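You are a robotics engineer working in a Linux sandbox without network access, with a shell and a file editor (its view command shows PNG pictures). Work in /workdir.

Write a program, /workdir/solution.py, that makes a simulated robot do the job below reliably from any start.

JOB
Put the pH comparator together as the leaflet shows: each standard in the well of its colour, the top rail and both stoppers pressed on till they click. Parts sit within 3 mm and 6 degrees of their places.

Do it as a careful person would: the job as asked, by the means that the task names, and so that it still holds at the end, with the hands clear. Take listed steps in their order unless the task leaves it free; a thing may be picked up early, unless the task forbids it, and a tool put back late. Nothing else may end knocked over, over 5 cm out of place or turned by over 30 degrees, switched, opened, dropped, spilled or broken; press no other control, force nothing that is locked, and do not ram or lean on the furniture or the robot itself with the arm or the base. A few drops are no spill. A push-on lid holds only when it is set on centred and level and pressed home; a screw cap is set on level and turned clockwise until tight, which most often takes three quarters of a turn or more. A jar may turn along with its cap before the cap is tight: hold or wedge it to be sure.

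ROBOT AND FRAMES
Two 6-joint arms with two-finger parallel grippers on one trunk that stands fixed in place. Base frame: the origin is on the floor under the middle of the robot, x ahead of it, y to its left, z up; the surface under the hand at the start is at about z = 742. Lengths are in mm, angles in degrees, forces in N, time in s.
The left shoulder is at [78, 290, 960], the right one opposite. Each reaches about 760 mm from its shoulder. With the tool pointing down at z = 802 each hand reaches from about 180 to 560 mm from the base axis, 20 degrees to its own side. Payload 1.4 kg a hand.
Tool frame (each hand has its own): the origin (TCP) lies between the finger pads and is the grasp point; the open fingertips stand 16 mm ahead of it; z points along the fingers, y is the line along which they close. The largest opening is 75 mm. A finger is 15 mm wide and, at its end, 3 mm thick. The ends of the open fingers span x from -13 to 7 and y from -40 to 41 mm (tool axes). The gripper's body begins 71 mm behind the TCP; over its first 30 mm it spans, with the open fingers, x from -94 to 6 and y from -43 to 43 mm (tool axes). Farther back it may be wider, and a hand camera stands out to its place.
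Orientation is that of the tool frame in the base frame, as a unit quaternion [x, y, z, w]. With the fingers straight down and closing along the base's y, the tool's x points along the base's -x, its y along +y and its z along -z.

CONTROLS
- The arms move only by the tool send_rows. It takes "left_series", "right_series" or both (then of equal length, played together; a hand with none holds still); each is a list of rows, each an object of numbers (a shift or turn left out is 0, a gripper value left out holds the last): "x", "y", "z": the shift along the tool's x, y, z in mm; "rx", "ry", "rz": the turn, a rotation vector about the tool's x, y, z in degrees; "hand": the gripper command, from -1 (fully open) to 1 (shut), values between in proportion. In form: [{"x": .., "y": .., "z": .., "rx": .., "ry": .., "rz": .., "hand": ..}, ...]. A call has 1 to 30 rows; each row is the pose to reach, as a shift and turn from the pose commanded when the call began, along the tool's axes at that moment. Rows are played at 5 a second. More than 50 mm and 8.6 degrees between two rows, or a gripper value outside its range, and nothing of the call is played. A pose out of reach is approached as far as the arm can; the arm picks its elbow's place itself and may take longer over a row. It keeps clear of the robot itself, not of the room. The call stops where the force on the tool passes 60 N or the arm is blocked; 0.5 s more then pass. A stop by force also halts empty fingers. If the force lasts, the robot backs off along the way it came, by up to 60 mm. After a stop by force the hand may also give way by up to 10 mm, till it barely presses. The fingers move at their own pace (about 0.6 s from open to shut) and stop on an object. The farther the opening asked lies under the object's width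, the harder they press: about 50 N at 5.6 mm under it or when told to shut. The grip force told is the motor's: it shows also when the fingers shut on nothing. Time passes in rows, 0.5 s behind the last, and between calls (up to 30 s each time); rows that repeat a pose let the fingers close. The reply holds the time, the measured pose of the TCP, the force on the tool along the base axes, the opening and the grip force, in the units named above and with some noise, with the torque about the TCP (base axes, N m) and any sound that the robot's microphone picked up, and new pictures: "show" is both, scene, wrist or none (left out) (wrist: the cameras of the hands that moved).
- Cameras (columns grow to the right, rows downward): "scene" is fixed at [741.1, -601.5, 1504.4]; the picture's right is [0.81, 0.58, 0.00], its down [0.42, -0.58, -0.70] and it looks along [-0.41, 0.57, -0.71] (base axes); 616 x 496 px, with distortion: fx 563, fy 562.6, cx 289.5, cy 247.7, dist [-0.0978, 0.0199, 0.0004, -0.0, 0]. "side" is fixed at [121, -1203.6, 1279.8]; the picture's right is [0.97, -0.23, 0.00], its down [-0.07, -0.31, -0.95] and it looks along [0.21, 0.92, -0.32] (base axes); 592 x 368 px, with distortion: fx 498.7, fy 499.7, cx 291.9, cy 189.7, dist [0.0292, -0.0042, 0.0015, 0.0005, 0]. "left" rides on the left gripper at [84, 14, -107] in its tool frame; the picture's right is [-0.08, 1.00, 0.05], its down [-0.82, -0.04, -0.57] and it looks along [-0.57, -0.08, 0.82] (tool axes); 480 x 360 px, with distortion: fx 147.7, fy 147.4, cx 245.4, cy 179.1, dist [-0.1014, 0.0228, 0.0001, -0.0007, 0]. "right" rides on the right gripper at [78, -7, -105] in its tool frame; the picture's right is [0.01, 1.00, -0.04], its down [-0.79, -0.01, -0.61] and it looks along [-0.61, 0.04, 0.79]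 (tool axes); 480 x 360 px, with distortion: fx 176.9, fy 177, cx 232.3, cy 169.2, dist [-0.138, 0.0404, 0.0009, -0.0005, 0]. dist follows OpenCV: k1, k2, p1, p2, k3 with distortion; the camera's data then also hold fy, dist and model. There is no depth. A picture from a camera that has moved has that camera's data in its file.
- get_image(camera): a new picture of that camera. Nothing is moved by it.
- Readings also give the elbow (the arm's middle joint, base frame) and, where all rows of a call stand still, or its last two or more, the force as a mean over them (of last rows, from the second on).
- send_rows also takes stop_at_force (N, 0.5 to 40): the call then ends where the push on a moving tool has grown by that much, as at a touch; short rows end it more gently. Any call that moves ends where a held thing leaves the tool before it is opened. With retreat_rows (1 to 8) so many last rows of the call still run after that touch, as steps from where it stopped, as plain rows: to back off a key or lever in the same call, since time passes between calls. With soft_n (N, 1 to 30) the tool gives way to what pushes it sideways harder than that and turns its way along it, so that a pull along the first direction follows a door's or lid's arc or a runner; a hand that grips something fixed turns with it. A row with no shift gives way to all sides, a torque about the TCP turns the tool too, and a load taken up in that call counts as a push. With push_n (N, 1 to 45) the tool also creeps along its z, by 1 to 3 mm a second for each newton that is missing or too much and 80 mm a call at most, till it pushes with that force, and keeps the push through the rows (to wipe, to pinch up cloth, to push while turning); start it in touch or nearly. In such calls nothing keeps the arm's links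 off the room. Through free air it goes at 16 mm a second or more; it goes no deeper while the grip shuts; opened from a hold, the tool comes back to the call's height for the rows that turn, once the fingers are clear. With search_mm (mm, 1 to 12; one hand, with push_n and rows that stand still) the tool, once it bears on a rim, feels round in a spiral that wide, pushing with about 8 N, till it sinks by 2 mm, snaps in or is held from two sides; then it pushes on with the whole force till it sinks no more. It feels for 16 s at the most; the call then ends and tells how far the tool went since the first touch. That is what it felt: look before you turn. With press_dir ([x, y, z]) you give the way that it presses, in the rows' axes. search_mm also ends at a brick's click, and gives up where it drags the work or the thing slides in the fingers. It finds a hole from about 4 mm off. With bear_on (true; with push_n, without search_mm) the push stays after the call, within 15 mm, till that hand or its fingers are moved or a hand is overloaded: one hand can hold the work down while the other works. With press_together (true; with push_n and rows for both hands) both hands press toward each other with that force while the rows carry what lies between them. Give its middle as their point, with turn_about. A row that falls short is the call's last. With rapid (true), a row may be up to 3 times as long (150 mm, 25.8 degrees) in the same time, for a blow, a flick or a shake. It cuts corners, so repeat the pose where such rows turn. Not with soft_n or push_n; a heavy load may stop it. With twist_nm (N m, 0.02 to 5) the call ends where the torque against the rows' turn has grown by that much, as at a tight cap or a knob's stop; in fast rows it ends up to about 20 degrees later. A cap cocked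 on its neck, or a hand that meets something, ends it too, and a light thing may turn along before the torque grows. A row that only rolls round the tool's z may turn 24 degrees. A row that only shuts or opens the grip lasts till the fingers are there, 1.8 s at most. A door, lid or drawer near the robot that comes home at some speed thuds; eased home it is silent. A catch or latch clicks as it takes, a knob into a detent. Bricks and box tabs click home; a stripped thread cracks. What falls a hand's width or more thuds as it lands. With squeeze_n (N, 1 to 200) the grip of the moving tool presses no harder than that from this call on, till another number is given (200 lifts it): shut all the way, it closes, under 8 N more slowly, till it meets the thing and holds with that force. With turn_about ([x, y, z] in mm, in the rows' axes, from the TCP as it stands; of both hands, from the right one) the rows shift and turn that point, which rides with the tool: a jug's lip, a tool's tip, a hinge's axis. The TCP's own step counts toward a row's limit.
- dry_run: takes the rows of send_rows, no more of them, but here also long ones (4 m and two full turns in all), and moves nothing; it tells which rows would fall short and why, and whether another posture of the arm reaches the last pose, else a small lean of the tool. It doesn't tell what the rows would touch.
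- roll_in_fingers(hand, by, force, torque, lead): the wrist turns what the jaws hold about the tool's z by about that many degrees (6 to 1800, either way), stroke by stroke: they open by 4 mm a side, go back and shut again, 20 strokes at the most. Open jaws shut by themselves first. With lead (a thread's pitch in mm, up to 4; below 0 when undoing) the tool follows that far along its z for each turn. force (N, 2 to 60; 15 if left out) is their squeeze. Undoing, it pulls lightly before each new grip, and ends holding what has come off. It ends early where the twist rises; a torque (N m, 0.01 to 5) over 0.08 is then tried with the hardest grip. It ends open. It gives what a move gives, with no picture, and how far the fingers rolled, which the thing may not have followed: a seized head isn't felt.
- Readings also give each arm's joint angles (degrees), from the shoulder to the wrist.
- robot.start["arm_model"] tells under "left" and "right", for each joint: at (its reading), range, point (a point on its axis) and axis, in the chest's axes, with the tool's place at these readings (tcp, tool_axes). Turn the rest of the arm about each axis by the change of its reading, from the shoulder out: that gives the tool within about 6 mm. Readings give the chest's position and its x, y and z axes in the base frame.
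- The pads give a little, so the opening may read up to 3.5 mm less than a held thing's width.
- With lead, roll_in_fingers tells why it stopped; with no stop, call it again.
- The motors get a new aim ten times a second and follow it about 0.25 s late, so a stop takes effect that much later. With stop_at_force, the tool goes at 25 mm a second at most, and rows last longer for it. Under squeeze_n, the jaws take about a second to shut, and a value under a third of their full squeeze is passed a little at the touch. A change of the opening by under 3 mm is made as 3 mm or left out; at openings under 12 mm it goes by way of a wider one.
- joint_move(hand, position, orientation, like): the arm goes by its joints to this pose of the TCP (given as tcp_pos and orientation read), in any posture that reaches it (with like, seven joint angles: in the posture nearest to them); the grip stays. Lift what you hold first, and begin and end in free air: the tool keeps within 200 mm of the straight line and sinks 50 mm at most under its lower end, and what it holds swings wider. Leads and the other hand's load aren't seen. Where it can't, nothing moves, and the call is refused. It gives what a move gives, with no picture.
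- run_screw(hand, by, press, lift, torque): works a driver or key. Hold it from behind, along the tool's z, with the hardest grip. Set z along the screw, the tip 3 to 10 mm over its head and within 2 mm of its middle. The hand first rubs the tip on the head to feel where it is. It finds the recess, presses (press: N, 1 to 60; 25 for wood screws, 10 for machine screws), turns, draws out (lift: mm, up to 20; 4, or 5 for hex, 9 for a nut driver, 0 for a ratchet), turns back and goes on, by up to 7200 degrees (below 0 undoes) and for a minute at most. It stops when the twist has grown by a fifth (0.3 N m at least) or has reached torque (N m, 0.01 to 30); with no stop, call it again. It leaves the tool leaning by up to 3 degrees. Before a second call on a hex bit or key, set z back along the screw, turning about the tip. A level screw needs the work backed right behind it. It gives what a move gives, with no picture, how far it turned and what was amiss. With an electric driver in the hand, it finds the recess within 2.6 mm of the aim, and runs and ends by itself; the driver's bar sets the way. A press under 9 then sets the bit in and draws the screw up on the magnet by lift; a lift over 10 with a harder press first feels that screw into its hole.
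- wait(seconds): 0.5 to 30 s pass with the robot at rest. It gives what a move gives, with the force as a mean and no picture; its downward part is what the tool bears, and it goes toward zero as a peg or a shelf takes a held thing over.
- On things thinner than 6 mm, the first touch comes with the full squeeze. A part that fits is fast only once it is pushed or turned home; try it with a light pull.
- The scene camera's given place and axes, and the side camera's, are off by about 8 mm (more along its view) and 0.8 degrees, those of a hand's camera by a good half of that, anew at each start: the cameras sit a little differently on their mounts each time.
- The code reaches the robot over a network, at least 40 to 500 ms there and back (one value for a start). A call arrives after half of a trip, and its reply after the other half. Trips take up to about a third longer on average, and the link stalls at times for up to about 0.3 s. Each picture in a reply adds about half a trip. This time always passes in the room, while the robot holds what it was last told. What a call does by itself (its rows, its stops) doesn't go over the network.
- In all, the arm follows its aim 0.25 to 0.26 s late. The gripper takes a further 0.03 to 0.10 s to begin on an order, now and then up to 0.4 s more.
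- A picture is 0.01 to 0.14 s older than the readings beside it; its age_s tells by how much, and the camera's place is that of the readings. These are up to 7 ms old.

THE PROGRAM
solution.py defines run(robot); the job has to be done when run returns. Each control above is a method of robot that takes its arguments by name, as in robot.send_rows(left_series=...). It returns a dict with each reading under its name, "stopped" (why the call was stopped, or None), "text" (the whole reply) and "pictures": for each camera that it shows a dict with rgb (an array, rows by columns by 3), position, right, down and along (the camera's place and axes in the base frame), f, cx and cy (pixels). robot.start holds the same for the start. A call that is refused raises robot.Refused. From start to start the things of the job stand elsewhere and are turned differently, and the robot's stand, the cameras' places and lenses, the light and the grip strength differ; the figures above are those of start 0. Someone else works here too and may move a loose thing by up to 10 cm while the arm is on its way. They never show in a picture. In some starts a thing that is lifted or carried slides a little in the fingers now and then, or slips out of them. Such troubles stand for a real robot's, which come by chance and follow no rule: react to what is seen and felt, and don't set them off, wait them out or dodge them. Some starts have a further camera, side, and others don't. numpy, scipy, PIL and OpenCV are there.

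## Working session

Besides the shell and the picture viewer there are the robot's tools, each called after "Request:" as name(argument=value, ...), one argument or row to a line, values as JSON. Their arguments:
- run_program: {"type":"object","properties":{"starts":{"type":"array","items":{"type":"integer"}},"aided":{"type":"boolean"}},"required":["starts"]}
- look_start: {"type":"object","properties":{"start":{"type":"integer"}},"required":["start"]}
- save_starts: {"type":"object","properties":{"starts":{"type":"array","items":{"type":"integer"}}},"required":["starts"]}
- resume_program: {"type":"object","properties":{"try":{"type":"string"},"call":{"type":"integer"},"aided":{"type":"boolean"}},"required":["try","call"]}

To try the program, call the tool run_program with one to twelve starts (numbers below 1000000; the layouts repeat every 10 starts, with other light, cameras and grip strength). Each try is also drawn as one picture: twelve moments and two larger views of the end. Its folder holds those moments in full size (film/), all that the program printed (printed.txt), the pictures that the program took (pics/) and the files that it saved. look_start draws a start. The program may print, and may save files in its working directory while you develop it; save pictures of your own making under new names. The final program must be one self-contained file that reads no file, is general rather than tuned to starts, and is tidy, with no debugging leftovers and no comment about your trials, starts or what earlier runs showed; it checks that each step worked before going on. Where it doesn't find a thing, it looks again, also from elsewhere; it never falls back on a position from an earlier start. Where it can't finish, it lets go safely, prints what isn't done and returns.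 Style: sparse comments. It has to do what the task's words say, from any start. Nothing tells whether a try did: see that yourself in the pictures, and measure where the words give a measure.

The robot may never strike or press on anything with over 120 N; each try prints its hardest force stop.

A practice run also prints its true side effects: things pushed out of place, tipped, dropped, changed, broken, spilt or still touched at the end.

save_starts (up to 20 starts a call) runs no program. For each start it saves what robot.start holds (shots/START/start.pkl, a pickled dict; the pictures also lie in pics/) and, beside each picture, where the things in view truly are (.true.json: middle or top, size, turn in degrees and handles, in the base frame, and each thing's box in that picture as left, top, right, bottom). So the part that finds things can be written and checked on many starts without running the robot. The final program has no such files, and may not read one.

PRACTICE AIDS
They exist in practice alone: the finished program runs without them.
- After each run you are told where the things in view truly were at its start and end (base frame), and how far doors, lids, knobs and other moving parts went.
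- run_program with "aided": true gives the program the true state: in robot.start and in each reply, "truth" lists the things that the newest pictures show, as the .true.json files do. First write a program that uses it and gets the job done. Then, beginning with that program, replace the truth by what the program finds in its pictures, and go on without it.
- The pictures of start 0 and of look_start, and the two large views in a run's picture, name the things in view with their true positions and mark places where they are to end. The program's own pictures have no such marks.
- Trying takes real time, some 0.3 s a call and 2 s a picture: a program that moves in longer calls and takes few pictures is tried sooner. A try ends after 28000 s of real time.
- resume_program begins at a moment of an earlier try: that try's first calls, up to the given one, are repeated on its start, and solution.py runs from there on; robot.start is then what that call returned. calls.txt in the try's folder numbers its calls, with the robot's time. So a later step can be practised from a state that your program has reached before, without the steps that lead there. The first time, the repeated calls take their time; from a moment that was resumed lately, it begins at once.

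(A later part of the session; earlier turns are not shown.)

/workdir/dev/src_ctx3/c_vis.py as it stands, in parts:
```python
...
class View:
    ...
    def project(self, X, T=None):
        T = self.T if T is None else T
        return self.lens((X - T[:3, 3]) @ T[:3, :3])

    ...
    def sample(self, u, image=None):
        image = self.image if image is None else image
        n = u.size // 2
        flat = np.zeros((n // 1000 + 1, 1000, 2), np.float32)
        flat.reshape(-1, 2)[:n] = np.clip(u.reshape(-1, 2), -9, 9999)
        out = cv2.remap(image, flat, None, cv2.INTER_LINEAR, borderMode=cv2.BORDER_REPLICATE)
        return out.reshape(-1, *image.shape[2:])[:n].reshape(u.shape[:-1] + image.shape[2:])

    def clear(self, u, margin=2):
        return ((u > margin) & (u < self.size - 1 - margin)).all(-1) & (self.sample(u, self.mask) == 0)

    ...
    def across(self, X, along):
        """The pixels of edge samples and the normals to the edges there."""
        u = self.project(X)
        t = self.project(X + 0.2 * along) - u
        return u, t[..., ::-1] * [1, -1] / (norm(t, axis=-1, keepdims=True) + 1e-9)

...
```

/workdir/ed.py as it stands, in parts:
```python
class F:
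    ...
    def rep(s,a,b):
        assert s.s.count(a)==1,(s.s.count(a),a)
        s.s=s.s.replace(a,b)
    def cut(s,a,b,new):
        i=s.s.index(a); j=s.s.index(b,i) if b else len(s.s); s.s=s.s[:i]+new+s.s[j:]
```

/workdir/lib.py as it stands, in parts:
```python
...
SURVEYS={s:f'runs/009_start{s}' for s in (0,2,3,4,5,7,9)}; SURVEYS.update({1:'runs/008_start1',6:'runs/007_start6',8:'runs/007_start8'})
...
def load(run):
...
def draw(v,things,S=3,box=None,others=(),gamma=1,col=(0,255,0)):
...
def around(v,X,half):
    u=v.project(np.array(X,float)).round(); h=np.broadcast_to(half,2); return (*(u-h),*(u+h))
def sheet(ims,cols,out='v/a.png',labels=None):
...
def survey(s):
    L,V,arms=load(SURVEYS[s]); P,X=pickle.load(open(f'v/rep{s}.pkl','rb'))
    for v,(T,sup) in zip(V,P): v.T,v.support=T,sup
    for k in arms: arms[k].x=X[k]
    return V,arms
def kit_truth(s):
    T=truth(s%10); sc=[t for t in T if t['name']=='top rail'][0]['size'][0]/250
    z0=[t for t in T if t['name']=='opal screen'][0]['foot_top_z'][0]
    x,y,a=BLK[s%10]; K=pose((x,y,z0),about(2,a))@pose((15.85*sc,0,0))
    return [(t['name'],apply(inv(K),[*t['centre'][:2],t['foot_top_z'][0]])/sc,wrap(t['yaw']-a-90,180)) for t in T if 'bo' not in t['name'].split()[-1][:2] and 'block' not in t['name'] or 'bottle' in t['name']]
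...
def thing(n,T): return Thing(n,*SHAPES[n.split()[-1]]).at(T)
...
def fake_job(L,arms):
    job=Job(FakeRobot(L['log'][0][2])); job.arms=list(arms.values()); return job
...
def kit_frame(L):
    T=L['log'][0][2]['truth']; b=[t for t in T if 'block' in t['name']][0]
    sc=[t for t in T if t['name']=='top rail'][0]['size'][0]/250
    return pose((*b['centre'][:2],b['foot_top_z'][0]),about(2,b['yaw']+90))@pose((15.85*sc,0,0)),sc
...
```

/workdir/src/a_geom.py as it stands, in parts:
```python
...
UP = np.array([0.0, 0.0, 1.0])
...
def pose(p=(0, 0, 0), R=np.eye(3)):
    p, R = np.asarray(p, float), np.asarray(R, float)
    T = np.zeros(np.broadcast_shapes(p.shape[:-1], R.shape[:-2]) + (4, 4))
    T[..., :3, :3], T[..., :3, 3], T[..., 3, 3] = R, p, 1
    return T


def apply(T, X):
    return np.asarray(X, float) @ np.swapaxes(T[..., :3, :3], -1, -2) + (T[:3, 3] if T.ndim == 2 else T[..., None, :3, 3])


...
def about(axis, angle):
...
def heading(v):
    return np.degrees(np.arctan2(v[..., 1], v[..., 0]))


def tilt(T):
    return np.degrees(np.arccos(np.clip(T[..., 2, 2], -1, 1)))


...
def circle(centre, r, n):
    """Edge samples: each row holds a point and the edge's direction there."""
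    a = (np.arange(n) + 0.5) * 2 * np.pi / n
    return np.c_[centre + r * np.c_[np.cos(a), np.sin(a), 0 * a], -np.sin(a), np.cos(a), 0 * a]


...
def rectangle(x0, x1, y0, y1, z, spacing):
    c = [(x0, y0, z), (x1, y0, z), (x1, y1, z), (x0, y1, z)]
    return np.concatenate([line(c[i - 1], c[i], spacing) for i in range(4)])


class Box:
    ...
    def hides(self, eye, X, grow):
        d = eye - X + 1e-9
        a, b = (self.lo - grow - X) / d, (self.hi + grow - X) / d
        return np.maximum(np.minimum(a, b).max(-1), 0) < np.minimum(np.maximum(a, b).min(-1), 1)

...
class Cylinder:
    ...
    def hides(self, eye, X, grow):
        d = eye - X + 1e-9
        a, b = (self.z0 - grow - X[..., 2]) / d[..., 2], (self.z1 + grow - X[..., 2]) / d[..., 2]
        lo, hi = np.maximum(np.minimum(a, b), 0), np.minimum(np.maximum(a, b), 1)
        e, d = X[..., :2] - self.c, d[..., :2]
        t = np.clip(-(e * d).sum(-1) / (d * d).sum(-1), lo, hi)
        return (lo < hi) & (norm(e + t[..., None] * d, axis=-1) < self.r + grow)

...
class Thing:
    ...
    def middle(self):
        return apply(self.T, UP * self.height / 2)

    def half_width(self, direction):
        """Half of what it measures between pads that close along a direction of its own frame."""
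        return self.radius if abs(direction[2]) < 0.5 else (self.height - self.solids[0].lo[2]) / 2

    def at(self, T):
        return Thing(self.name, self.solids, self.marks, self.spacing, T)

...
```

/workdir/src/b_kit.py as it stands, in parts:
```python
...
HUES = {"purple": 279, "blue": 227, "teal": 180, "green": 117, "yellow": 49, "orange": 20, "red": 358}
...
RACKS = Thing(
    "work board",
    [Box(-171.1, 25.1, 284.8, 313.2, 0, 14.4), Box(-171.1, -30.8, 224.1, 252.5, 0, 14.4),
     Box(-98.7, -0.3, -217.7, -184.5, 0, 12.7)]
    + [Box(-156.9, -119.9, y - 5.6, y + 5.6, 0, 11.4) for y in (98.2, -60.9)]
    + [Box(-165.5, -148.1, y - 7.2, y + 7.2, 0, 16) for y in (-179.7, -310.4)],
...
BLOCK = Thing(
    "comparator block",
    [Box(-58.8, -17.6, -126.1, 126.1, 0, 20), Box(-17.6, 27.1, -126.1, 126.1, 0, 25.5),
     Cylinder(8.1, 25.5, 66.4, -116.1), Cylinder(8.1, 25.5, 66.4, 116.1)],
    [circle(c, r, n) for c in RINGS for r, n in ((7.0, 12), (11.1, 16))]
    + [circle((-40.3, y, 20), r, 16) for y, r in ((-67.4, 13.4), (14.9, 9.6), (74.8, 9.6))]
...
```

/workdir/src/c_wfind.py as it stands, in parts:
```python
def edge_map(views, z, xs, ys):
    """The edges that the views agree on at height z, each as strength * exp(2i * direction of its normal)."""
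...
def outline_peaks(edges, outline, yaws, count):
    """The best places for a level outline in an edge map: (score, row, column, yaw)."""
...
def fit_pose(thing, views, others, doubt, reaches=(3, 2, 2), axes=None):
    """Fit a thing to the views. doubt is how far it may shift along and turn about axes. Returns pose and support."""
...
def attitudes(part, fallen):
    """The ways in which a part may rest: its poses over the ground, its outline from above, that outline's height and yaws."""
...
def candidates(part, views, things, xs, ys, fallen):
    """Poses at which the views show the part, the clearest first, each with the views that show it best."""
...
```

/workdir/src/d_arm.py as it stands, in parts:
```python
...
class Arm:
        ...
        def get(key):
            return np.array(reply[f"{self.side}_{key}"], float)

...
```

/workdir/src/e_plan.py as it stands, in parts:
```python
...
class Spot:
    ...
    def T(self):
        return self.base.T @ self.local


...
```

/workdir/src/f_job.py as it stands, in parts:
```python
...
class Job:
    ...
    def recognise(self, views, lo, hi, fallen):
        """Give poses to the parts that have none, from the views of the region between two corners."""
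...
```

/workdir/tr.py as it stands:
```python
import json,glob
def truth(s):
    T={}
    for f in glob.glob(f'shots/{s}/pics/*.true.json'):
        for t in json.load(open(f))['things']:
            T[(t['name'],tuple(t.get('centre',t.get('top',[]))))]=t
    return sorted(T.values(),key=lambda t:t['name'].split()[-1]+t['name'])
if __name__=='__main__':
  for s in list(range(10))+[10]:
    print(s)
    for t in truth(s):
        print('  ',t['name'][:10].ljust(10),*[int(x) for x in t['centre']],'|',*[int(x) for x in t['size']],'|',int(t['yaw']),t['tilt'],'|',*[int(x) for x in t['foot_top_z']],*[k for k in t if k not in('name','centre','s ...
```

```bash
cd /workdir && cat src/e_plan.py lib.py o.sh b.sh ed.py
```

```text
# ---------------------------------------------------------------- planning

# For each kind: the height that the fingers reach down from, and how deep under it they may pinch.
PINCHES = {"screen": (56, (12,)), "standard": (57, (7, 9.5)), "rail": (20.2, (5.5,)), "cell": (48.3, (7, 10)),
           "stopper": (18.5, (5.3,)), "bottle": (36.6, (6.5,))}


class Spot:
    """A place for a part on the block or the board, at some depth under the opening that leads to it.

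    entries are the poses, in the spot's frame, in which the part may be let go; rest is the one that it then takes.
    """

    def __init__(self, base, local, depth, entries, rest=np.eye(4)):
        self.base, self.local, self.depth, self.entries, self.rest = base, local, depth, entries.reshape(-1, 4, 4), rest
        self.over = max(OVER_Z - local[2, 3], depth + 14)

    @property
    def T(self):
        return self.base.T @ self.local


def turns(part):
    """The turns that leave a part as it is."""
    return pose(R=about(2, np.arange(0, 360, 10 if part.round else 180)))


def tipped(part, *angles):
    """The part's poses when tipped over the lower edge of its body, to all sides."""
    edge = np.array([(np.sign(a) * part.solids[0].hi[0], 0, part.solids[0].lo[2]) for a in angles])
    return turns(part)[:, None] @ pose(edge, about(1, angles)) @ pose(-edge)


def hand_points(arm, gap):
    points = []
    for z in (16, 11, 5, -1, -7, -15, -25, -35, -45, -53, -60):
        x0, x1, thick = (np.interp(-z, -FINGER[:, 0], FINGER[:, k]) for k in (1, 2, 3))
        ys = np.outer((-1, 1), (gap / 2, gap / 2 + thick)).ravel()
        points.append(grid(np.linspace(x0, x1, 2 + int((x1 - x0) / 9)), ys, (z,)).T)
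    points += [grid(np.linspace(-94, 7, 8), np.linspace(-45, 45, 7), (-65,)).T, grid((-94, 7), (-45, 0, 45), (-101,)).T,
               grid((-75, -13), (-30, 30), (-140, -200)).T, grid((25, 45), (-12, 12), (-100,)).T,
               grid(*[(-15, 0, 15)] * 3).T + arm.bracket[:3, 3] + [6, 0, -6]]
    return np.concatenate(points) / arm.x[SCALE]


def clearance(X, things):
    """For each set of points, the least distance to the things, the bench and the leaflet behind it."""
    d = np.minimum(X[..., 2] - TABLE_Z, 0.85 * (165 + 0.6 * X[..., 2] - X[..., 0]))
    low = X[..., 2] < SAFE_Z + 10
    if low.any():
        P = X[low]
        middle, span = P.mean(0), norm(P - P.mean(0), axis=1).max() + 20
        d[low] = np.min([d[low], BOARD.distance(P)] + [t.distance(P) for t in things if t.distance(middle) < span], axis=0)
    return d.min(-1)


def pinching(point, R, depth):
    """Tool poses that have a point between the pads, depth behind their tips."""
    return pose(point - (R @ np.c_[2 - 0.364 * depth, 0 * depth, 16 - depth][..., None])[..., 0], R)


def grips(part):
    """Tables of tool poses on the part, with a price for each column; a column is one hold, turned round with the part."""
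    (top, depths), alongs = PINCHES[part.kind], (0,) if part.round else range(-90, 91, 15)
    if tilt(part.T) < 30:
        pitch, depth, along = grid((-20, -10, 0, 8, 15, 21, 27, 33, 39, 45, 50), depths, alongs)
        holds = pinching(np.c_[0 * along, along, top - depth], aim(90, pitch), depth)
        return [(part.T @ turns(part)[:, None] @ holds, ((pitch - 15) / 15) ** 2 + 0.3 * (max(depths) - depth) + (along / 30) ** 2)]
    lying, tables = bool(tilt(part.T) < 140), []
    level = about(2, heading(part.T[:3, 2])) @ about(1, (tilt(part.T) - 90) * lying)
    across, endwise = (top - depths[0], range(0, 360, 180 if lying else 30)), (part.height - part.half_width(UP), (90, 270))
    for z, yaws in [across] * bool(part.round) + [endwise] * lying:
        yaw, pitch, along, z = grid(yaws, (-42, -38, -33, -20, -10, 0, 10, 20, 30, 38, 43, 47), alongs, (z,))
        s, c = np.sin(np.radians(pitch)), np.cos(np.radians(pitch))
        depth = np.minimum((part.radius - 2 - 4 * abs(s)) / (c + 0.364 * s), 5)
        T = pinching(apply(part.T, np.c_[0 * z, along, z]), level @ aim(yaw, pitch), depth)
        tables.append((T[None], (pitch / 30) ** 2 + (along / 30) ** 2))
    return tables


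def stance_costs(arm, T, shifts, radius, margin, things):
    """What tool poses cost with the fingers margin clear of a radius. They must stay in reach when shifted."""
    q = arm.joints_for(T)
    room = np.min([arm.linkage.room(q)] + [arm.room(shifted(T, d)) + 1.5 for d in shifts], axis=0)
    ok, cost = room > 3, np.full(room.shape, np.inf)
    free = clearance(apply(T[ok], hand_points(arm, 2 * (radius + margin))), things)
    tight = 30 / np.clip(free, 1e-3, margin + 3) ** 2 + 15 / margin ** 2
    cost[ok] = np.where(free > 0.8, tight + (8 / room[ok]) ** 2 + (q[ok][:, 5] / 90) ** 2, np.inf)
    return cost + sum(25 * np.exp(-(norm(q - bad, axis=-1) / 15) ** 2) for bad in arm.shunned)


def takings(arm, T, half, things):
    """For each column of tool poses: the cost, pose and opening of its best one."""
    margins = (3, 5, 8)
    cost = np.concatenate([stance_costs(arm, T, [OVER_Z * UP], half, margin, things) for margin in margins])
    k, i = np.divmod(cost.argmin(0), len(T))
    return cost.min(0), T[i, np.arange(len(i))], 2 * (half + np.take(margins, k)) * arm.x[SCALE]


def landings(arm, part, spot, holds, things):
    """For each hold: the cost of bringing the part to a spot, and the entry that suits best."""
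    lean = abs(tilt(spot.entries) - tilt(spot.rest))[:, None]
    # A bar that enters leaning is let go at the opening and pushed upright.
    leaning = (lean[..., None] > 1) * (spot.depth > 0 and not part.round)
    height = leaning * (spot.depth - 3)
    P = shifted(spot.T @ spot.entries[:, None], height * UP)
    shifts = [(spot.over - height) * UP, leaning * (UP - P[..., :3, 2]) * (part.height - 8) + 15 * UP]
    cost = stance_costs(arm, P @ holds, shifts, part.half_width(holds[0, :, 1]), 3, things) + 6 * (lean > 1) + lean / 3
    cost[:, (spot.depth > 0) & (abs(holds[:, 2, 1]) > 0.5)] = np.inf
    return cost.min(0), spot.entries[cost.argmin(0)]


def best_poke(arms, point, things, shifts=()):
    """The cheapest way to bring shut fingertips to a point: arm and tool pose."""
    yaw, pitch = grid(range(-180, 180, 10), range(5, 54, 3))
    T = pose(point - aim(yaw, pitch) @ TIP, aim(yaw, pitch))
    cost = np.array([stance_costs(arm, T, [25 * UP, *shifts], -5, 5, things) + (pitch / 12) ** 2 for arm in arms])
    if cost.min() == np.inf:
        raise Setback("no hand reaches the place to press")
    k, i = divmod(cost.argmin(), len(T))
    return arms[k], T[i]


def best_carry(arms, part, spots, things):
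    """For each spot, the cheapest way for one of the arms to take the part there: cost, arm, tool pose, opening."""
    ways = [(np.inf, None, None, None)] * len(spots)
    for arm, (table, price) in itertools.product(arms, grips(part)):
        holds = inv(part.T) @ table[0]
        cost, T, gap = takings(arm, table, part.half_width(holds[0, :, 1]), things)
        ok = np.flatnonzero(cost < np.inf)
        for n, spot in enumerate(spots if len(ok) else ()):
            total = (cost + price)[ok] + landings(arm, part, spot, holds[ok], things)[0]
            if total.min() < ways[n][0]:
                ways[n] = total.min(), arm, T[ok[total.argmin()]], gap[ok[total.argmin()]]
    return ways


def open_places(things, room, count):
    """Places on the board with that much room round them, the first in reach of both arms, the rest far apart."""
    X = grid(range(-170, 90, 15), range(-270, 220, 15), (0,)).T
    X = X[np.min([thing.distance(X + 8 * UP) for thing in things], axis=0) > room]
    places, far = [], -norm(X - [-100, 0, 0], axis=1)
    for _ in range(min(count, len(X))):
        places.append(X[far.argmax()])
        far = norm(X[:, None] - places, axis=2).min(1) - 0.3 * norm(X - [-100, 0, 0], axis=1)
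    return places


def standing_spots(part, block, things):
    """Places where a part can stand for a while."""
    if part.kind == "standard":
        spots = [Spot(block, pose((-40.3, y, 7.5)), 12.5, tipped(part, -8, 0, 8)) for y in (14.9, 74.8, -67.4)]
    elif part.kind == "screen":
        spots = [Spot(RACKS, pose((-156.8, y, 0)), 16, turns(part)) for y in (-245, -225, -265)]
    elif part.kind == "rail":
        spots = [Spot(RACKS, pose((x, y, 2.7)), 0, tipped(part, -44, -36, 0, 36, 44)) for x in (-133, -144) for y in (-5, 42)]
    else:
        spots = [Spot(RACKS, pose(p), 0, tipped(part, -8, 0, 8)) for p in open_places(things, 26, 10)]
    spine = np.linspace(*part.feet, 30) + 12 * UP
    return [s for s in spots if all(t.distance(apply(s.T, spine)).min() > part.radius + 4 for t in things if t.kind in SHAPES)]


def lying_spots(part, things):
    """Places where a round part can lie with its foot away from the robot."""
    lies = [pose((part.radius + part.height / 2 * np.sin(np.radians(abs(a)))) * UP, about(1, a - 90)) @ pose(-part.height / 2 * UP)
            for a in (0, -12, 12)]
    return [Spot(RACKS, pose(p, about(2, yaw)), 0, lies @ turns(part)[::3, None], lies[0])
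            for p in open_places(things, part.height / 2 + 10, 6 * part.round) for yaw in (-80, -40, 0, 40, 80)]


def route(arms, part, seat, things):
    """The cheapest way to a part's seat, if need be over spots where it is taken anew.

    Returns the whole cost and, for the first carry, the spot, arm, tool pose and opening.
    """
    goals = [(0, seat)]

    def cheapest(T):
        ways = best_carry(arms, part.at(T), [spot for _, spot in goals], things)
        return min(((cost + more, spot, *way) for (cost, *way), (more, spot) in zip(ways, goals)), key=lambda way: way[0])

    best = cheapest(part.T)
    for spots in standing_spots(part, seat.base, things), lying_spots(part, things) if tilt(part.T) > 30 else []:
        if best[0] > 15 and spots:
            onward = [(cheapest(spot.T @ spot.rest)[0] + (3 if spot.base is seat.base else 12), spot) for spot in spots]
            goals += sorted((goal for goal in onward if goal[0] < best[0]), key=lambda goal: goal[0])[:12]
            best = cheapest(part.T)
    return best


import glob,pickle,sys,json
for f in sorted(glob.glob('/workdir/src/[a-w]_*.py')): exec(compile(open(f).read(),f,'exec'))
from PIL import Image
from tr import truth
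np.set_printoptions(suppress=True,precision=2,linewidth=200)
SURVEYS={s:f'runs/009_start{s}' for s in (0,2,3,4,5,7,9)}; SURVEYS.update({1:'runs/008_start1',6:'runs/007_start6',8:'runs/007_start8'})
class FakeRobot:
    def __init__(s,start): s.start=start
def load(run):
    L=pickle.load(open(run+'/log.pkl','rb'))
    arms={s:Arm(FakeRobot(L['log'][0][2]),s) for s in('left','right')}
    views=[]
    for d in L['views']:
        v=View(L['log'][d['i']][2]['pictures'][d['side']]); a=arms[d['side']]
        a.x,a.gap,a.kit,a.bracket=d['x'],d['gap'],d['kit'],d['bracket']
        v.mask=a.hand_mask(v); v.__dict__.update(d); views.append(v)
    return L,views,arms
def draw(v,things,S=3,box=None,others=(),gamma=1,col=(0,255,0)):
    im=(255*(v.image/255)**gamma).astype(np.uint8)
    if box is None: box=(0,0,*v.size)
    l,t,r,b=map(int,box)
    M=np.array([[S,0,(0.5-l)*S-0.5],[0,S,(0.5-t)*S-0.5]],float)
    im=cv2.warpAffine(im,M,(int((r-l)*S),int((b-t)*S)),flags=cv2.INTER_CUBIC)
    for th in things:
        X=apply(th.T,th.edges(v.eye)[:,:3]); X=X[v.sees(X,others)]
        for u in v.project(X): cv2.circle(im,tuple(((u@M[:,:2].T+M[:,2])*16).round().astype(int).tolist()),12,col,-1,cv2.LINE_AA,4)
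    return im
def around(v,X,half):
    u=v.project(np.array(X,float)).round(); h=np.broadcast_to(half,2); return (*(u-h),*(u+h))
def sheet(ims,cols,out='v/a.png',labels=None):
    h=max(i.shape[0] for i in ims); w=max(i.shape[1] for i in ims)
    M=np.zeros((h*((len(ims)+cols-1)//cols),w*cols,3),np.uint8)
    for k,i in enumerate(ims):
        i=np.ascontiguousarray(np.clip(i,0,255).astype(np.uint8))
        if i.ndim==2: i=np.dstack([i]*3)
        if labels: cv2.putText(i,str(labels[k]),(2,11),0,0.4,(0,0,0),3); cv2.putText(i,str(labels[k]),(2,11),0,0.4,(255,255,0),1)
        M[k//cols*h:k//cols*h+i.shape[0],k%cols*w:k%cols*w+i.shape[1]]=i
    Image.fromarray(M).save(out)
def all_edges(th,eye):
    e=apply(inv(th.T),eye); E=np.concatenate([s.edges(e,th.spacing) for s in th.solids]+th.marks)
    return np.c_[apply(th.T,E[:,:3]),E[:,3:]@th.T[:3,:3].T]
def fit_shape(make,p,views,others=(),reaches=(4,3,2,2),prior=3,maxd=400):
    p=np.array(p,float);p0=p.copy()
    for reach in reaches:
        H=np.eye(len(p))/np.square(prior); b=H@(p0-p); th=make(p); ths=[make(p+1e-4*e) for e in np.eye(len(p))]
        for v in views:
            E=all_edges(th,v.eye); ok=v.sees(E[:,:3],others)&~th.hides(v.eye,E[:,:3],-0.25)&(norm(E[:,:3]-v.eye,axis=1)<maxd)
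            if ok.sum()<5: continue
            u,n,w=v.match(E[ok,:3],E[ok,3:],reach)
            r=((v.project(E[ok,:3])-u)*n).sum(1); w=w/(1+(r/(0.22*reach))**2)
            try: A=np.array([(((v.project(all_edges(t,v.eye)[ok,:3])-u)*n).sum(1)-r)/1e-4 for t in ths]).T
            except IndexError: continue
            H+=A.T@(A*w[:,None])/.36; b-=A.T@(w*r)/.36
        p=p+np.linalg.solve(H,b)
    return p,np.sqrt(np.diag(inv(H)))
def replay(run,others=()):
    L=pickle.load(open(run+'/log.pkl','rb')); R=FakeRobot(L['log'][0][2])
    arms={s:Arm(R,s) for s in('left','right')}; views=[]
    for d in L['views']:
        a=arms[d['side']]; a.q,a.lag,a.gap,a.kit=d['q'],d['lag'],d['gap'],d['kit']
        R.get_image=lambda camera: L['log'][d['i']][2]
        before=a.tool; v=a.look(others); v.before=before; v.side=d['side']; v.q=a.q; v.lag=a.lag; views.append(v)
    return L,views,arms
BLK={0:(472,-25,6),1:(588,94,8),2:(585,-156,-2),3:(607,12,4),4:(466,26,14),5:(517,-71,7),6:(486,7,10),7:(528,-205,-7),8:(461,-59,-1),9:(586,-240,-9)}
def survey(s):
    L,V,arms=load(SURVEYS[s]); P,X=pickle.load(open(f'v/rep{s}.pkl','rb'))
    for v,(T,sup) in zip(V,P): v.T,v.support=T,sup
    for k in arms: arms[k].x=X[k]
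    return V,arms
def kit_truth(s):
    T=truth(s%10); sc=[t for t in T if t['name']=='top rail'][0]['size'][0]/250
    z0=[t for t in T if t['name']=='opal screen'][0]['foot_top_z'][0]
    x,y,a=BLK[s%10]; K=pose((x,y,z0),about(2,a))@pose((15.85*sc,0,0))
    return [(t['name'],apply(inv(K),[*t['centre'][:2],t['foot_top_z'][0]])/sc,wrap(t['yaw']-a-90,180)) for t in T if 'bo' not in t['name'].split()[-1][:2] and 'block' not in t['name'] or 'bottle' in t['name']]
def extra(o): return [l for l in o['text'].split('\n') if not l.startswith(('left_','right_','chest','clock','left joints','right joints'))]
def thing(n,T): return Thing(n,*SHAPES[n.split()[-1]]).at(T)
def posed(v,n): return thing(n,v.tool@v.grip if v.held==n else v.parts[n])
def others_in(v,n=None): return [RACKS,BLOCK.at(v.block)]+[thing(k,T) for k,T in v.parts.items() if k!=n]
def fake_job(L,arms):
    job=Job(FakeRobot(L['log'][0][2])); job.arms=list(arms.values()); return job
def history(L,word):
    last={}
    for i,(n,k,o) in enumerate(L['log']):
        for t in o.get('truth') or []:
            if word in t['name']:
                key=(tuple(t['centre']),t['yaw'],t['tilt'])
                if key not in last: print(i,o.get('clock'),t['name'],key)
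                last[key]=1
def kit_frame(L):
    T=L['log'][0][2]['truth']; b=[t for t in T if 'block' in t['name']][0]
    sc=[t for t in T if t['name']=='top rail'][0]['size'][0]/250
    return pose((*b['centre'][:2],b['foot_top_z'][0]),about(2,b['yaw']+90))@pose((15.85*sc,0,0)),sc
def true_at(L,i,word):
    K,sc=kit_frame(L)
    return [((apply(inv(K),t['centre'])/sc).round(),t['yaw'],t['tilt']) for t in L['log'][i][2].get('truth') or [] if word in t['name']]
cat /workdir/runs/$1/out.txt | tr -s ' ' | sed 's/\[ /[/g; s/ \]/]/g; s/\. / /g; s/\.\]/]/g; s/-0 /0 /g' | grep -v '^ *$' | cut -c1-330
cd /workdir; cat src/[a-w]_*.py src/${1:-x_exp}.py src/z_dev.py > solution.py; python3 -m py_compile solution.py
class F:
    def __init__(s,p): s.p='/workdir/src/'+p+'.py'; s.s=open(s.p).read()
    def __enter__(s): return s
    def __exit__(s,e,*a):
        if e is None: open(s.p,'w').write(s.s)
    def rep(s,a,b):
        assert s.s.count(a)==1,(s.s.count(a),a)
        s.s=s.s.replace(a,b)
    def cut(s,a,b,new):
        i=s.s.index(a); j=s.s.index(b,i) if b else len(s.s); s.s=s.s[:i]+new+s.s[j:]
```

Request:
run_program(
  starts=[4],
  aided=true,
)

```text
start 4: the program ran to its end; ended at 622 s after 234 calls; force stops 0; side effects: none; picture: runs/020_start4/film.png
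truly, at the start (base frame, mm): green standard middle [379.0, 254.0, 768.0], turned 15.0 degrees; purple standard middle [419.0, 327.0, 768.0], turned -93.0 degrees; orange standard middle [323.0, 240.0, 768.0], turned 67.0 degrees; blue standard middle [364.0, 314.0, 768.0], turned 87.0 degrees; red standard middle [251.0, 262.0, 768.0], turned 76.0 degrees; teal standard middle [268.0, 226.0, 768.0], turned 75.0 degrees; yellow standard middle [308.0, 300.0, 768.0], turned 163.0 degrees; opal screen middle [403.0, -250.0, 767.0], turned 100.0 degrees; comparator cell middle [369.0, -128.0, 763.0], turned 130.0 degrees; comparator cell middle [532.0, -214.0, 763.0], turned 61.0 degrees; indicator bottle middle [591.0, -258.0, 766.0], turned -95.0 degrees; top rail middle [308.0, 72.0, 751.0], turned -68.0 degrees; cell stopper middle [408.0, -385.0, 740.0], turned -42.0 degrees; cell stopper middle [308.0, -151.0, 740.0], turned -133.0 degrees; brown work board middle [442.0, 20.0, 743.0], turned -76.0 degrees; comparator block middle [466.0, 26.0, 772.0], turned -76.0 degrees
truly, at the end (base frame, mm): green standard middle [317.0, 121.0, 745.0], turned 67.0 degrees; purple standard middle [419.0, 327.0, 768.0], turned -93.0 degrees; orange standard middle [368.0, 51.0, 745.0], turned 117.0 degrees; blue standard middle [364.0, 313.0, 768.0], turned 88.0 degrees; red standard middle [251.0, 262.0, 768.0], turned 76.0 degrees; teal standard middle [268.0, 226.0, 768.0], turned 75.0 degrees; yellow standard middle [308.0, 300.0, 768.0], turned 163.0 degrees; opal screen middle [402.0, -248.0, 767.0], turned 100.0 degrees; comparator cell middle [394.0, -107.0, 748.0], turned 128.0 degrees; comparator cell middle [494.0, -226.0, 748.0], turned 109.0 degrees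; indicator bottle middle [584.0, -160.0, 766.0], turned -92.0 degrees; top rail middle [300.0, 70.0, 748.0], turned -72.0 degrees; cell stopper middle [450.0, -275.0, 748.0], turned -42.0 degrees; cell stopper middle [392.0, -14.0, 749.0], turned -75.0 degrees; brown work board middle [442.0, 20.0, 743.0], turned -76.0 degrees; comparator block middle [466.0, 26.0, 772.0], turned -76.0 degrees
 cpu 30 pics 66
```

```bash
cd /workdir && sh o.sh 020_start4 | cut -c1-220 | head -40
```

```text
1.1 check [-0.4 0.1 0] 0.53 0.63 1.3 gap 13.2 off [-0.7 -0.5 -1.2]
<< 106 send_rows heard: thud >>
0.9 check [-0.2 0 0] 0.5 0.61 1.2 gap 13.2 off [0 1.3 -0.5]
0.7 check [-0.1 -0.1 0] 0.49 0.63 0.6 gap 13.2 off [0.5 0.3 0.2]
1.0 check [-0.6 -0.3 -0] 0.52 0.67 2.0 0.8 gap 17.6 off [0 0.3 -1.1]
2.7 3.1 1.7 check [-0.3 0.5 -0] 0.54 0.72 1.2 gap 17.8 off [0.2 -1 -0]
the left hand can't get there
1.6 check [0 -0.2 0] 0.49 0.54 1.5 1.1 gap 19.8 off [-1.2 -0.5 -1.1]
<< 165 send_rows heard: thud >>
1.6 check [0.9 -0.2 0] 0.66 0.57 1.7 0.7 gap 19.6 off [0.3 -1.1 0]
<< 177 send_rows heard: thud >>
1.5 check [0.1 -0.5 0] 0.52 0.66 0.3 gap 25.3 off [0.1 0.1 -0.5]
```

View /workdir/runs/020_start4/film.png

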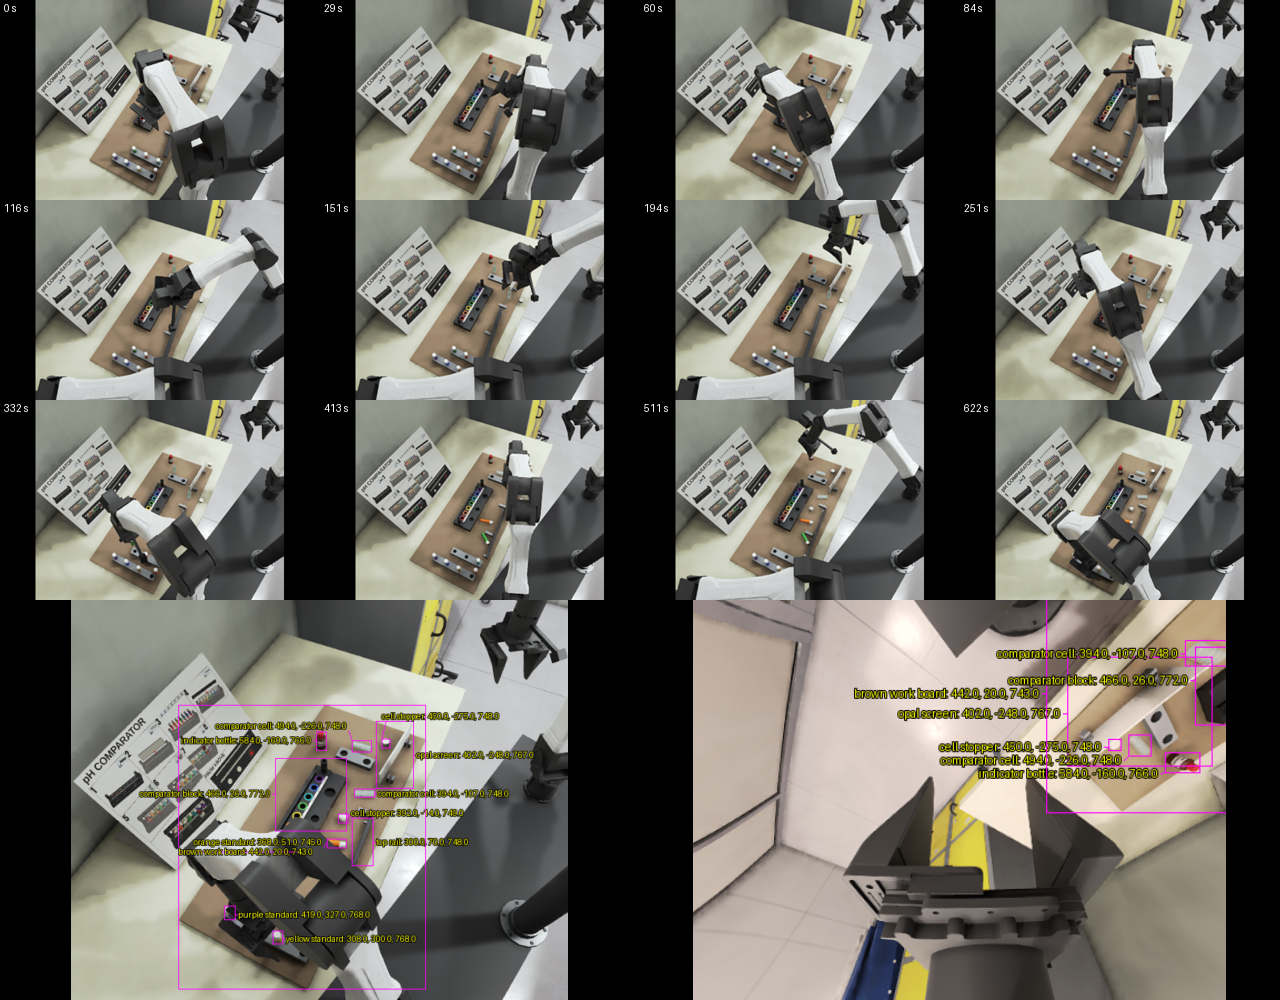

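```bash
cd /workdir && export OMP_NUM_THREADS=1 OPENBLAS_NUM_THREADS=1 && cat > fl.py <<'E'
from lib import *
import time
L,V,arms=load(sys.argv[1] if len(sys.argv)>1 else 'runs/020_start4')
job=fake_job(L,arms)
W=[v for v in V if v.i>=L['notes']]
print(len(W),[round(v.support,2) for v in W])
K,sc=kit_frame(L)
last={}
for v in W:
    for t in L['log'][v.i][2]['truth']:
        last[t['name'],tuple(np.round(np.array(t['centre'])/10))]=t
for (n,_),t in last.items(): print(n,(apply(inv(K),t['centre'])/sc).round(1),t['yaw'],t['tilt'])
job.block.T=W[-1].block
for p in job.parts:
    p.T=W[-1].parts.get(p.name); p.hue=HUES.get(p.name.split()[0])
    if p.kind=='rail': p.T=None
t0=time.process_time()
job.recognise(W,(-290,-560),(170,480),True)
print(time.process_time()-t0)
for p in job.parts: print(p.name,None if p.T is None else (p.middle.round(1),round(tilt(p.T)),round(heading(p.T[:3,2]))))
pickle.dump({p.name:p.T for p in job.parts},open('v/fl.pkl','wb'))
E
python3 fl.py
```

```text
21 [np.float64(0.53), np.float64(0.49), np.float64(0.4), np.float64(0.64), np.float64(0.68), np.float64(0.67), np.float64(0.65), np.float64(0.66), np.float64(0.66), np.float64(0.68), np.float64(0.71), np.float64(0.75), np.float64(0.71), np.float64(0.75), np.float64(0.68), np.float64(0.66), np.float64(0.65), np.float64(0.71), np.float64(0.61), np.float64(0.62), np.float64(0.68)]
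green standard [-135.1  125.7    6.9] 67.0 90
purple standard [ 10.8 297.5  29.4] -93.0 0
orange standard [-103.1   47.     6.9] 117.0 90
blue standard [-44.8 297.2  29.4] 88.0 0
red standard [-164.4  275.5   29.4] 76.0 0
teal standard [-156.8  237.2   29.4] 75.0 0
yellow standard [-101.2  298.1   29.4] 163.0 0
opal screen [-141.7 -245.5   28.4] 100.0 0
comparator cell [-115.9 -109.4    9.8] 128.0 90
comparator cell [ -49.  -246.4    9.8] 109.0 90
indicator bottle [  52.3 -204.9   27.5] -92.0 0
top rail [-163.3   81.2    9.8] -72.0 90
cell stopper [-102.5 -282.5    9.8] -42.0 0
cell stopper [-95.7 -20.5  10.8] -75.0 90
comparator block [-15.9   0.   33.3] -76.0 0
brown work board [-40.1  -0.    4.9] -76.0 0
comparator leaflet [280.2  56.5 122.5] -77.0 0
73.37612104600001
opal screen (array([-141.2, -247.5,   27.8]), 0, 86)
purple standard (array([ 11. , 299.1,  28.6]), 0, -123)
blue standard (array([-44.7, 298.6,  28.6]), 0, -92)
teal standard (array([-157.3,  238.6,   28.6]), 0, -56)
green standard (array([-134.6,  126.4,    7. ]), 90, 143)
yellow standard (array([-101.3,  298.9,   28.6]), 0, 162)
orange standard (array([-103. ,   47.1,    7. ]), 90, -167)
red standard (array([-164.9,  276.9,   28.6]), 0, -78)
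top rail (array([-164. ,   81.5,    9.6]), 90, -176)
middle cell (array([-143.1, -122.4,  119.8]), 0, -17)
outer cell (array([-115.9, -109.6,    9.2]), 90, 25)
middle stopper (array([-102.2, -282.9,    9.3]), 0, 118)
outer stopper (array([-96.3, -20.9,   9.2]), 0, 70)
indicator bottle (array([  52.8, -204.9,   27.1]), 0, 152)
```

```bash
cd /workdir && export OMP_NUM_THREADS=1 OPENBLAS_NUM_THREADS=1 && cat > t1.py <<'E'
from lib import *
L,V,arms=load('runs/020_start4')
W=[v for v in V if v.i>=L['notes']]
ims=[]
for X in [(-115.9,-109.4,9.2),(-49,-246.4,9.2),(-95.7,-20.5,10),(-102.5,-282.5,9)]:
    X=np.array(X)
    near=sorted((v for v in W if v.clear(v.project(X))),key=lambda v:norm(v.eye-X))[:6]
    for v in near: ims.append(draw(v,[],4,around(v,X,26)))
sheet(ims,6)
E
python3 t1.py
```

```text
(no output)
```

View /workdir/v/a.png

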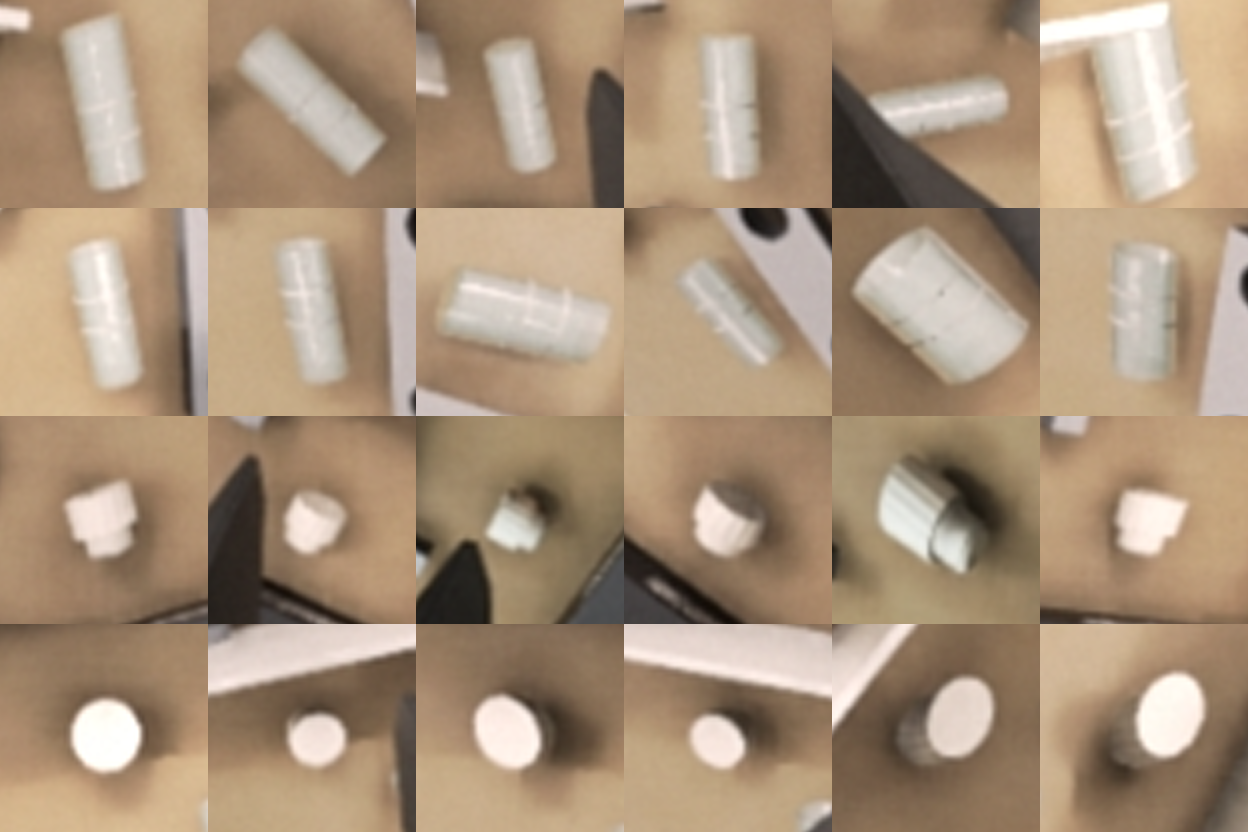

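```bash
cd /workdir && export OMP_NUM_THREADS=1 OPENBLAS_NUM_THREADS=1 && cat > t1.py <<'E'
from lib import *
L,V,arms=load('runs/020_start4')
W=[v for v in V if v.i>=L['notes']]
# ring heights on upright cells
for n in('outer cell','middle cell'):
    T=[v.parts[n] for v in V if n in v.parts][0]
    U=[v for v in V if v.i<128]
    U=sorted((v for v in U if v.clear(v.project(T[:3,3]+30*UP))),key=lambda v:norm(v.eye-T[:3,3]))[:10]
    out=[]
    for z in np.arange(14,47,1.):
        s=[]
        for v in U:
            th=thing(n,T); E=circle((0,0,z),9.25,24); X=apply(T,E[:,:3]); ok=~th.hides(v.eye,X,-.2)
            u,nn=v.across(X[ok],E[ok,3:]@T[:3,:3].T)
            s+=list(abs(2*v.sample(u)-v.sample(u+1.2*nn)-v.sample(u-1.2*nn)).mean(1)[abs(((X[ok]-T[:3,3])[:,:2]@(v.eye-T[:3,3])[:2]))/9.25/norm(v.eye-T[:3,3])>.35])
        out.append(np.mean(s))
    print(n,np.round(out))
for X,h in (((-115.9,-109.6,9.2),25),):
    T=pose(X,about(2,h)@about(1,90))@pose(-24.15*UP)
    U=sorted((v for v in W if v.clear(v.project(np.array(X)))),key=lambda v:norm(v.eye-X))[:6]; out=[]
    for z in np.arange(4,47,1.):
        s=[]
        for v in U:
            th=thing(n,T); E=circle((0,0,z),9.25,24); X=apply(T,E[:,:3]); ok=~th.hides(v.eye,X,-.2)
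            u,nn=v.across(X[ok],E[ok,3:]@T[:3,:3].T)
            s+=list(abs(2*v.sample(u)-v.sample(u+1.2*nn)-v.sample(u-1.2*nn)).mean(1))
        out.append(np.mean(s))
    print(np.round(out))
st=thing('a stopper',None)
xs,ys=np.arange(-140,-50),np.arange(-70,30)
for (poses,outline,height,yaws) in attitudes(st,True):
    print(height,[(round(float(s),2),xs[i],ys[j],y) for s,i,j,y in outline_peaks(edge_map(W,height,xs,ys),outline,yaws,3)])
for s,T,near in candidates(st,W,[RACKS,BLOCK],xs,ys,True): print(round(s,2),st.at(T).middle,round(tilt(T)),round(heading(T[:3,2])))
X=np.array((-95.7,-20.5,10.15))
near=sorted((v for v in W if v.clear(v.project(X))),key=lambda v:norm(v.eye-X))[:6]
for h in range(0,360,20):
    T=pose(X,about(2,h)@about(1,90))@pose(-9.25*UP)
    T,s=fit_pose(st.at(T),near,[],(3,3,0,0,0,10),(3,3,2,2),pose(X)); print(h,round(s,2),st.at(T).middle,round(heading(T[:3,2])))
E
python3 t1.py
```

```text
outer cell [2. 3. 3. 3. 3. 3. 3. 3. 6. 7. 5. 3. 4. 4. 4. 4. 3. 4. 4. 6. 7. 5. 3. 3. 3. 3. 3. 3. 3. 4. 6. 7. 7.]
middle cell [ 3.  2.  3.  4.  5.  5.  5.  5.  7.  8.  6.  4.  5.  5.  4.  5.  5.  6.  5.  9. 11.  6.  5.  5.  5.  4.  3.  3.  4.  5.  8.  9. 10.]
[ 5.  4.  3.  3.  3.  3.  3.  3.  3.  3.  3.  3.  3.  3.  3.  3.  5.  5.  7. 10.  5.  6.  5.  3.  3.  3.  4.  5.  5.  5.  9.  4.  5.  5.  3.  3.  4.  4.  4.  4.  4.  5. 11.]
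18.5 [(0.57, np.int64(-96), np.int64(-20), np.float64(0.0)), (0.24, np.int64(-130), np.int64(-64), np.float64(0.0)), (0.21, np.int64(-52), np.int64(-12), np.float64(0.0))]
10.15 [(0.48, np.int64(-130), np.int64(-64), np.float64(85.0)), (0.39, np.int64(-96), np.int64(-23), np.float64(85.0)), (0.34, np.int64(-51), np.int64(17), np.float64(0.0))]
11.3 [(0.54, np.int64(-97), np.int64(-22), np.float64(0.0)), (0.4, np.int64(-130), np.int64(-64), np.float64(0.0)), (0.23, np.int64(-52), np.int64(-25), np.float64(0.0))]
0.26 [-96.3  -20.88   9.25] 0 70
0.2 [-96.34 -22.79  10.15] 90 82
0.18 [-96.   -21.46  16.12] 94 93
0.18 [-95.94 -21.66  17.05] 88 -91
0 0.27 [-96.3  -21.08  10.15] -3
20 0.22 [-96.21 -20.94  10.15] 20
40 0.22 [-96.3  -20.81  10.15] 38
60 0.22 [-96.26 -20.99  10.15] 63
80 0.26 [-96.32 -21.55  10.15] 80
100 0.25 [-95.3  -20.38  10.15] 101
120 0.21 [-95.6  -19.92  10.15] 114
140 0.25 [-96.55 -21.55  10.15] 144
160 0.38 [-95.89 -21.21  10.15] 173
180 0.54 [-95.74 -20.98  10.15] 180
200 0.41 [-95.65 -20.8   10.15] -173
220 0.23 [-95.84 -20.4   10.15] -141
240 0.23 [-95.65 -21.27  10.15] -122
260 0.23 [-95.58 -20.64  10.15] -99
280 0.26 [-96.07 -19.86  10.15] -80
300 0.24 [-96.04 -20.51  10.15] -59
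320 0.22 [-96.5  -20.69  10.15] -40
340 0.21 [-96.02 -20.93  10.15] -20
```

```bash
cd /workdir && export OMP_NUM_THREADS=1 OPENBLAS_NUM_THREADS=1 && cat > e.py <<'E'
from ed import F
with F('c_wfind') as f:
    f.cut('    if fallen:\n        half','    return ways','''    half = part.half_width(UP)
    lying = pose(R=about(2, np.arange(0, 360, 30))) @ pose(part.radius * UP, about(1, 90)) @ pose((half - h) * UP)
    if fallen and part.kind == "stopper":
        ways.append(([pose(h * UP, about(1, 180)), *lying], circle(0, r, 64), h - part.solids[0].hi[2], [0]))
    elif fallen:
        ways.append((lying[::6], rectangle(-half, half, -part.length, part.length, 0, 1), part.radius * (2 - part.round),
                     range(0, 180, 5 if part.round else 2)))
''')
    f.rep('doubt = (3, 3, 4 * propped, 0, 8 * propped, 4)','doubt = (3, 3, 4 * propped, 0, 8 * propped, 10)')
    f.rep('''def looks_right(part, views, others):
    """Whether the colours at the part's pose are the part's own."""
''','''def graduation(views, cell, z):
    """How clearly a thin line shows round a cell at height z."""
    E, found = circle(z * UP, cell.radius, 24), [0]
    X, along = apply(cell.T, E[:, :3]), E[:, 3:] @ cell.T[:3, :3].T
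    for view in views:
        u, n = view.across(X, along)
        ridge = abs(2 * view.sample(u) - view.sample(u + 1.2 * n) - view.sample(u - 1.2 * n)).mean(1)
        found += list(ridge[view.clear(u) & ~cell.hides(view.eye, X, -0.2)])
    return np.mean(found)


def looks_right(part, views, others):
    """Whether the colours and marks at the part's pose are the part's own."""
''')
    f.rep('''    return tint < 0.26 and light > 115 and''','''    return tint < 0.26 and light > 115 and''')
    f.rep('''                    found.append((support * score ** 0.3 * (0.9 if ground > 0 else 1), T, near))''',
'''                    marked = max(graduation(near, part.at(T), z) for z in (33, 33.8, 34.6)) if part.kind == "cell" else 0
                    found.append((support * score ** 0.3 * (0.9 if ground > 0 else 1) + 0.01 * min(marked, 12), T, near))''')
E
python3 e.py; sed -i "s/if p.kind=='rail': p.T=None/if p.kind in('rail','cell'): p.T=None/" fl.py; python3 fl.py | tail -15
```

```text
78.43821354
opal screen (array([-141.2, -247.5,   27.8]), 0, 86)
purple standard (array([ 11. , 299.1,  28.6]), 0, -123)
blue standard (array([-44.7, 298.6,  28.6]), 0, -92)
teal standard (array([-157.3,  238.6,   28.6]), 0, -56)
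green standard (array([-134.6,  126.4,    7. ]), 90, 143)
yellow standard (array([-101.3,  298.9,   28.6]), 0, 162)
orange standard (array([-103. ,   47.2,    7. ]), 90, -167)
red standard (array([-164.9,  276.9,   28.6]), 0, -78)
top rail (array([-164. ,   81.5,    9.6]), 90, -176)
middle cell (array([-115.9, -109.7,    9.2]), 90, 24)
outer cell (array([ -49.4, -245.9,    9.2]), 90, -175)
middle stopper (array([-102.2, -282.9,    9.3]), 0, 118)
outer stopper (array([-95.9, -21. ,  10.1]), 90, 179)
indicator bottle (array([  52.8, -204.9,   27.1]), 0, 152)
```

```bash
cd /workdir && export OMP_NUM_THREADS=1 OPENBLAS_NUM_THREADS=1 && ls runs | tr '\n' ' ' && cat > rc.py <<'E'
from lib import *
import time
for s in map(int,sys.argv[1:]):
    V,arms=survey(s); L=pickle.load(open(SURVEYS[s]+'/log.pkl','rb'))
    job=fake_job(L,arms); t0=time.process_time()
    job.recognise(V,(-290,-560),(170,480),True)
    tr=kit_truth(s); out=[]
    for p in job.parts:
        if p.T is None: out.append(p.name+' MISSING'); continue
        d=min(norm(X[:2]-p.middle[:2]) for n,X,_ in tr if n.split()[-1]==p.kind and (p.kind!='standard' or n==p.name))
        if d>5 or tilt(p.T)>5: out.append(f'{p.name} {d:.0f} {tilt(p.T):.0f}')
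        if p.T[2,3]>4: out.append(f'{p.name} z {p.T[2,3]:.1f}')
    print(s,len(V),round(time.process_time()-t0),out,flush=True)
E
(python3 rc.py 0 1 2 3 4 > v/r1.txt &  python3 rc.py 5 6 7 8 9 > v/r2.txt; wait); cat v/r1.txt v/r2.txt
```

```text
002_start0 003_start1 004_start0 005_start0 006_start1 006_start5 007_start0 007_start1 007_start2 007_start3 007_start4 007_start5 007_start6 007_start7 007_start8 007_start9 008_start1 009_start0 009_start2 009_start3 009_start4 009_start5 009_start7 009_start9 010_start0 011_start0 012_start0 013_start0 014_start3 015_start2 015_start3 016_start3 017_start1 017_start2 017_start3 017_start4 018_start4 018_start5 019_start6 019_start7 019_start8 019_start9 020_start4 
Still running in the background as job /tmp/bash_jobs.1000/392a79a6c277 (pid 5442).
```

```bash
cd /workdir && cat v/r1.txt v/r2.txt
```

```text
0 38 128 []
1 38 118 []
2 38 144 ['top rail 339 90', 'top rail z 5.1']
3 37 128 []
4 38 125 []
5 38 134 []
6 37 115 []
7 37 131 []
8 37 129 []
9 37 134 []
```

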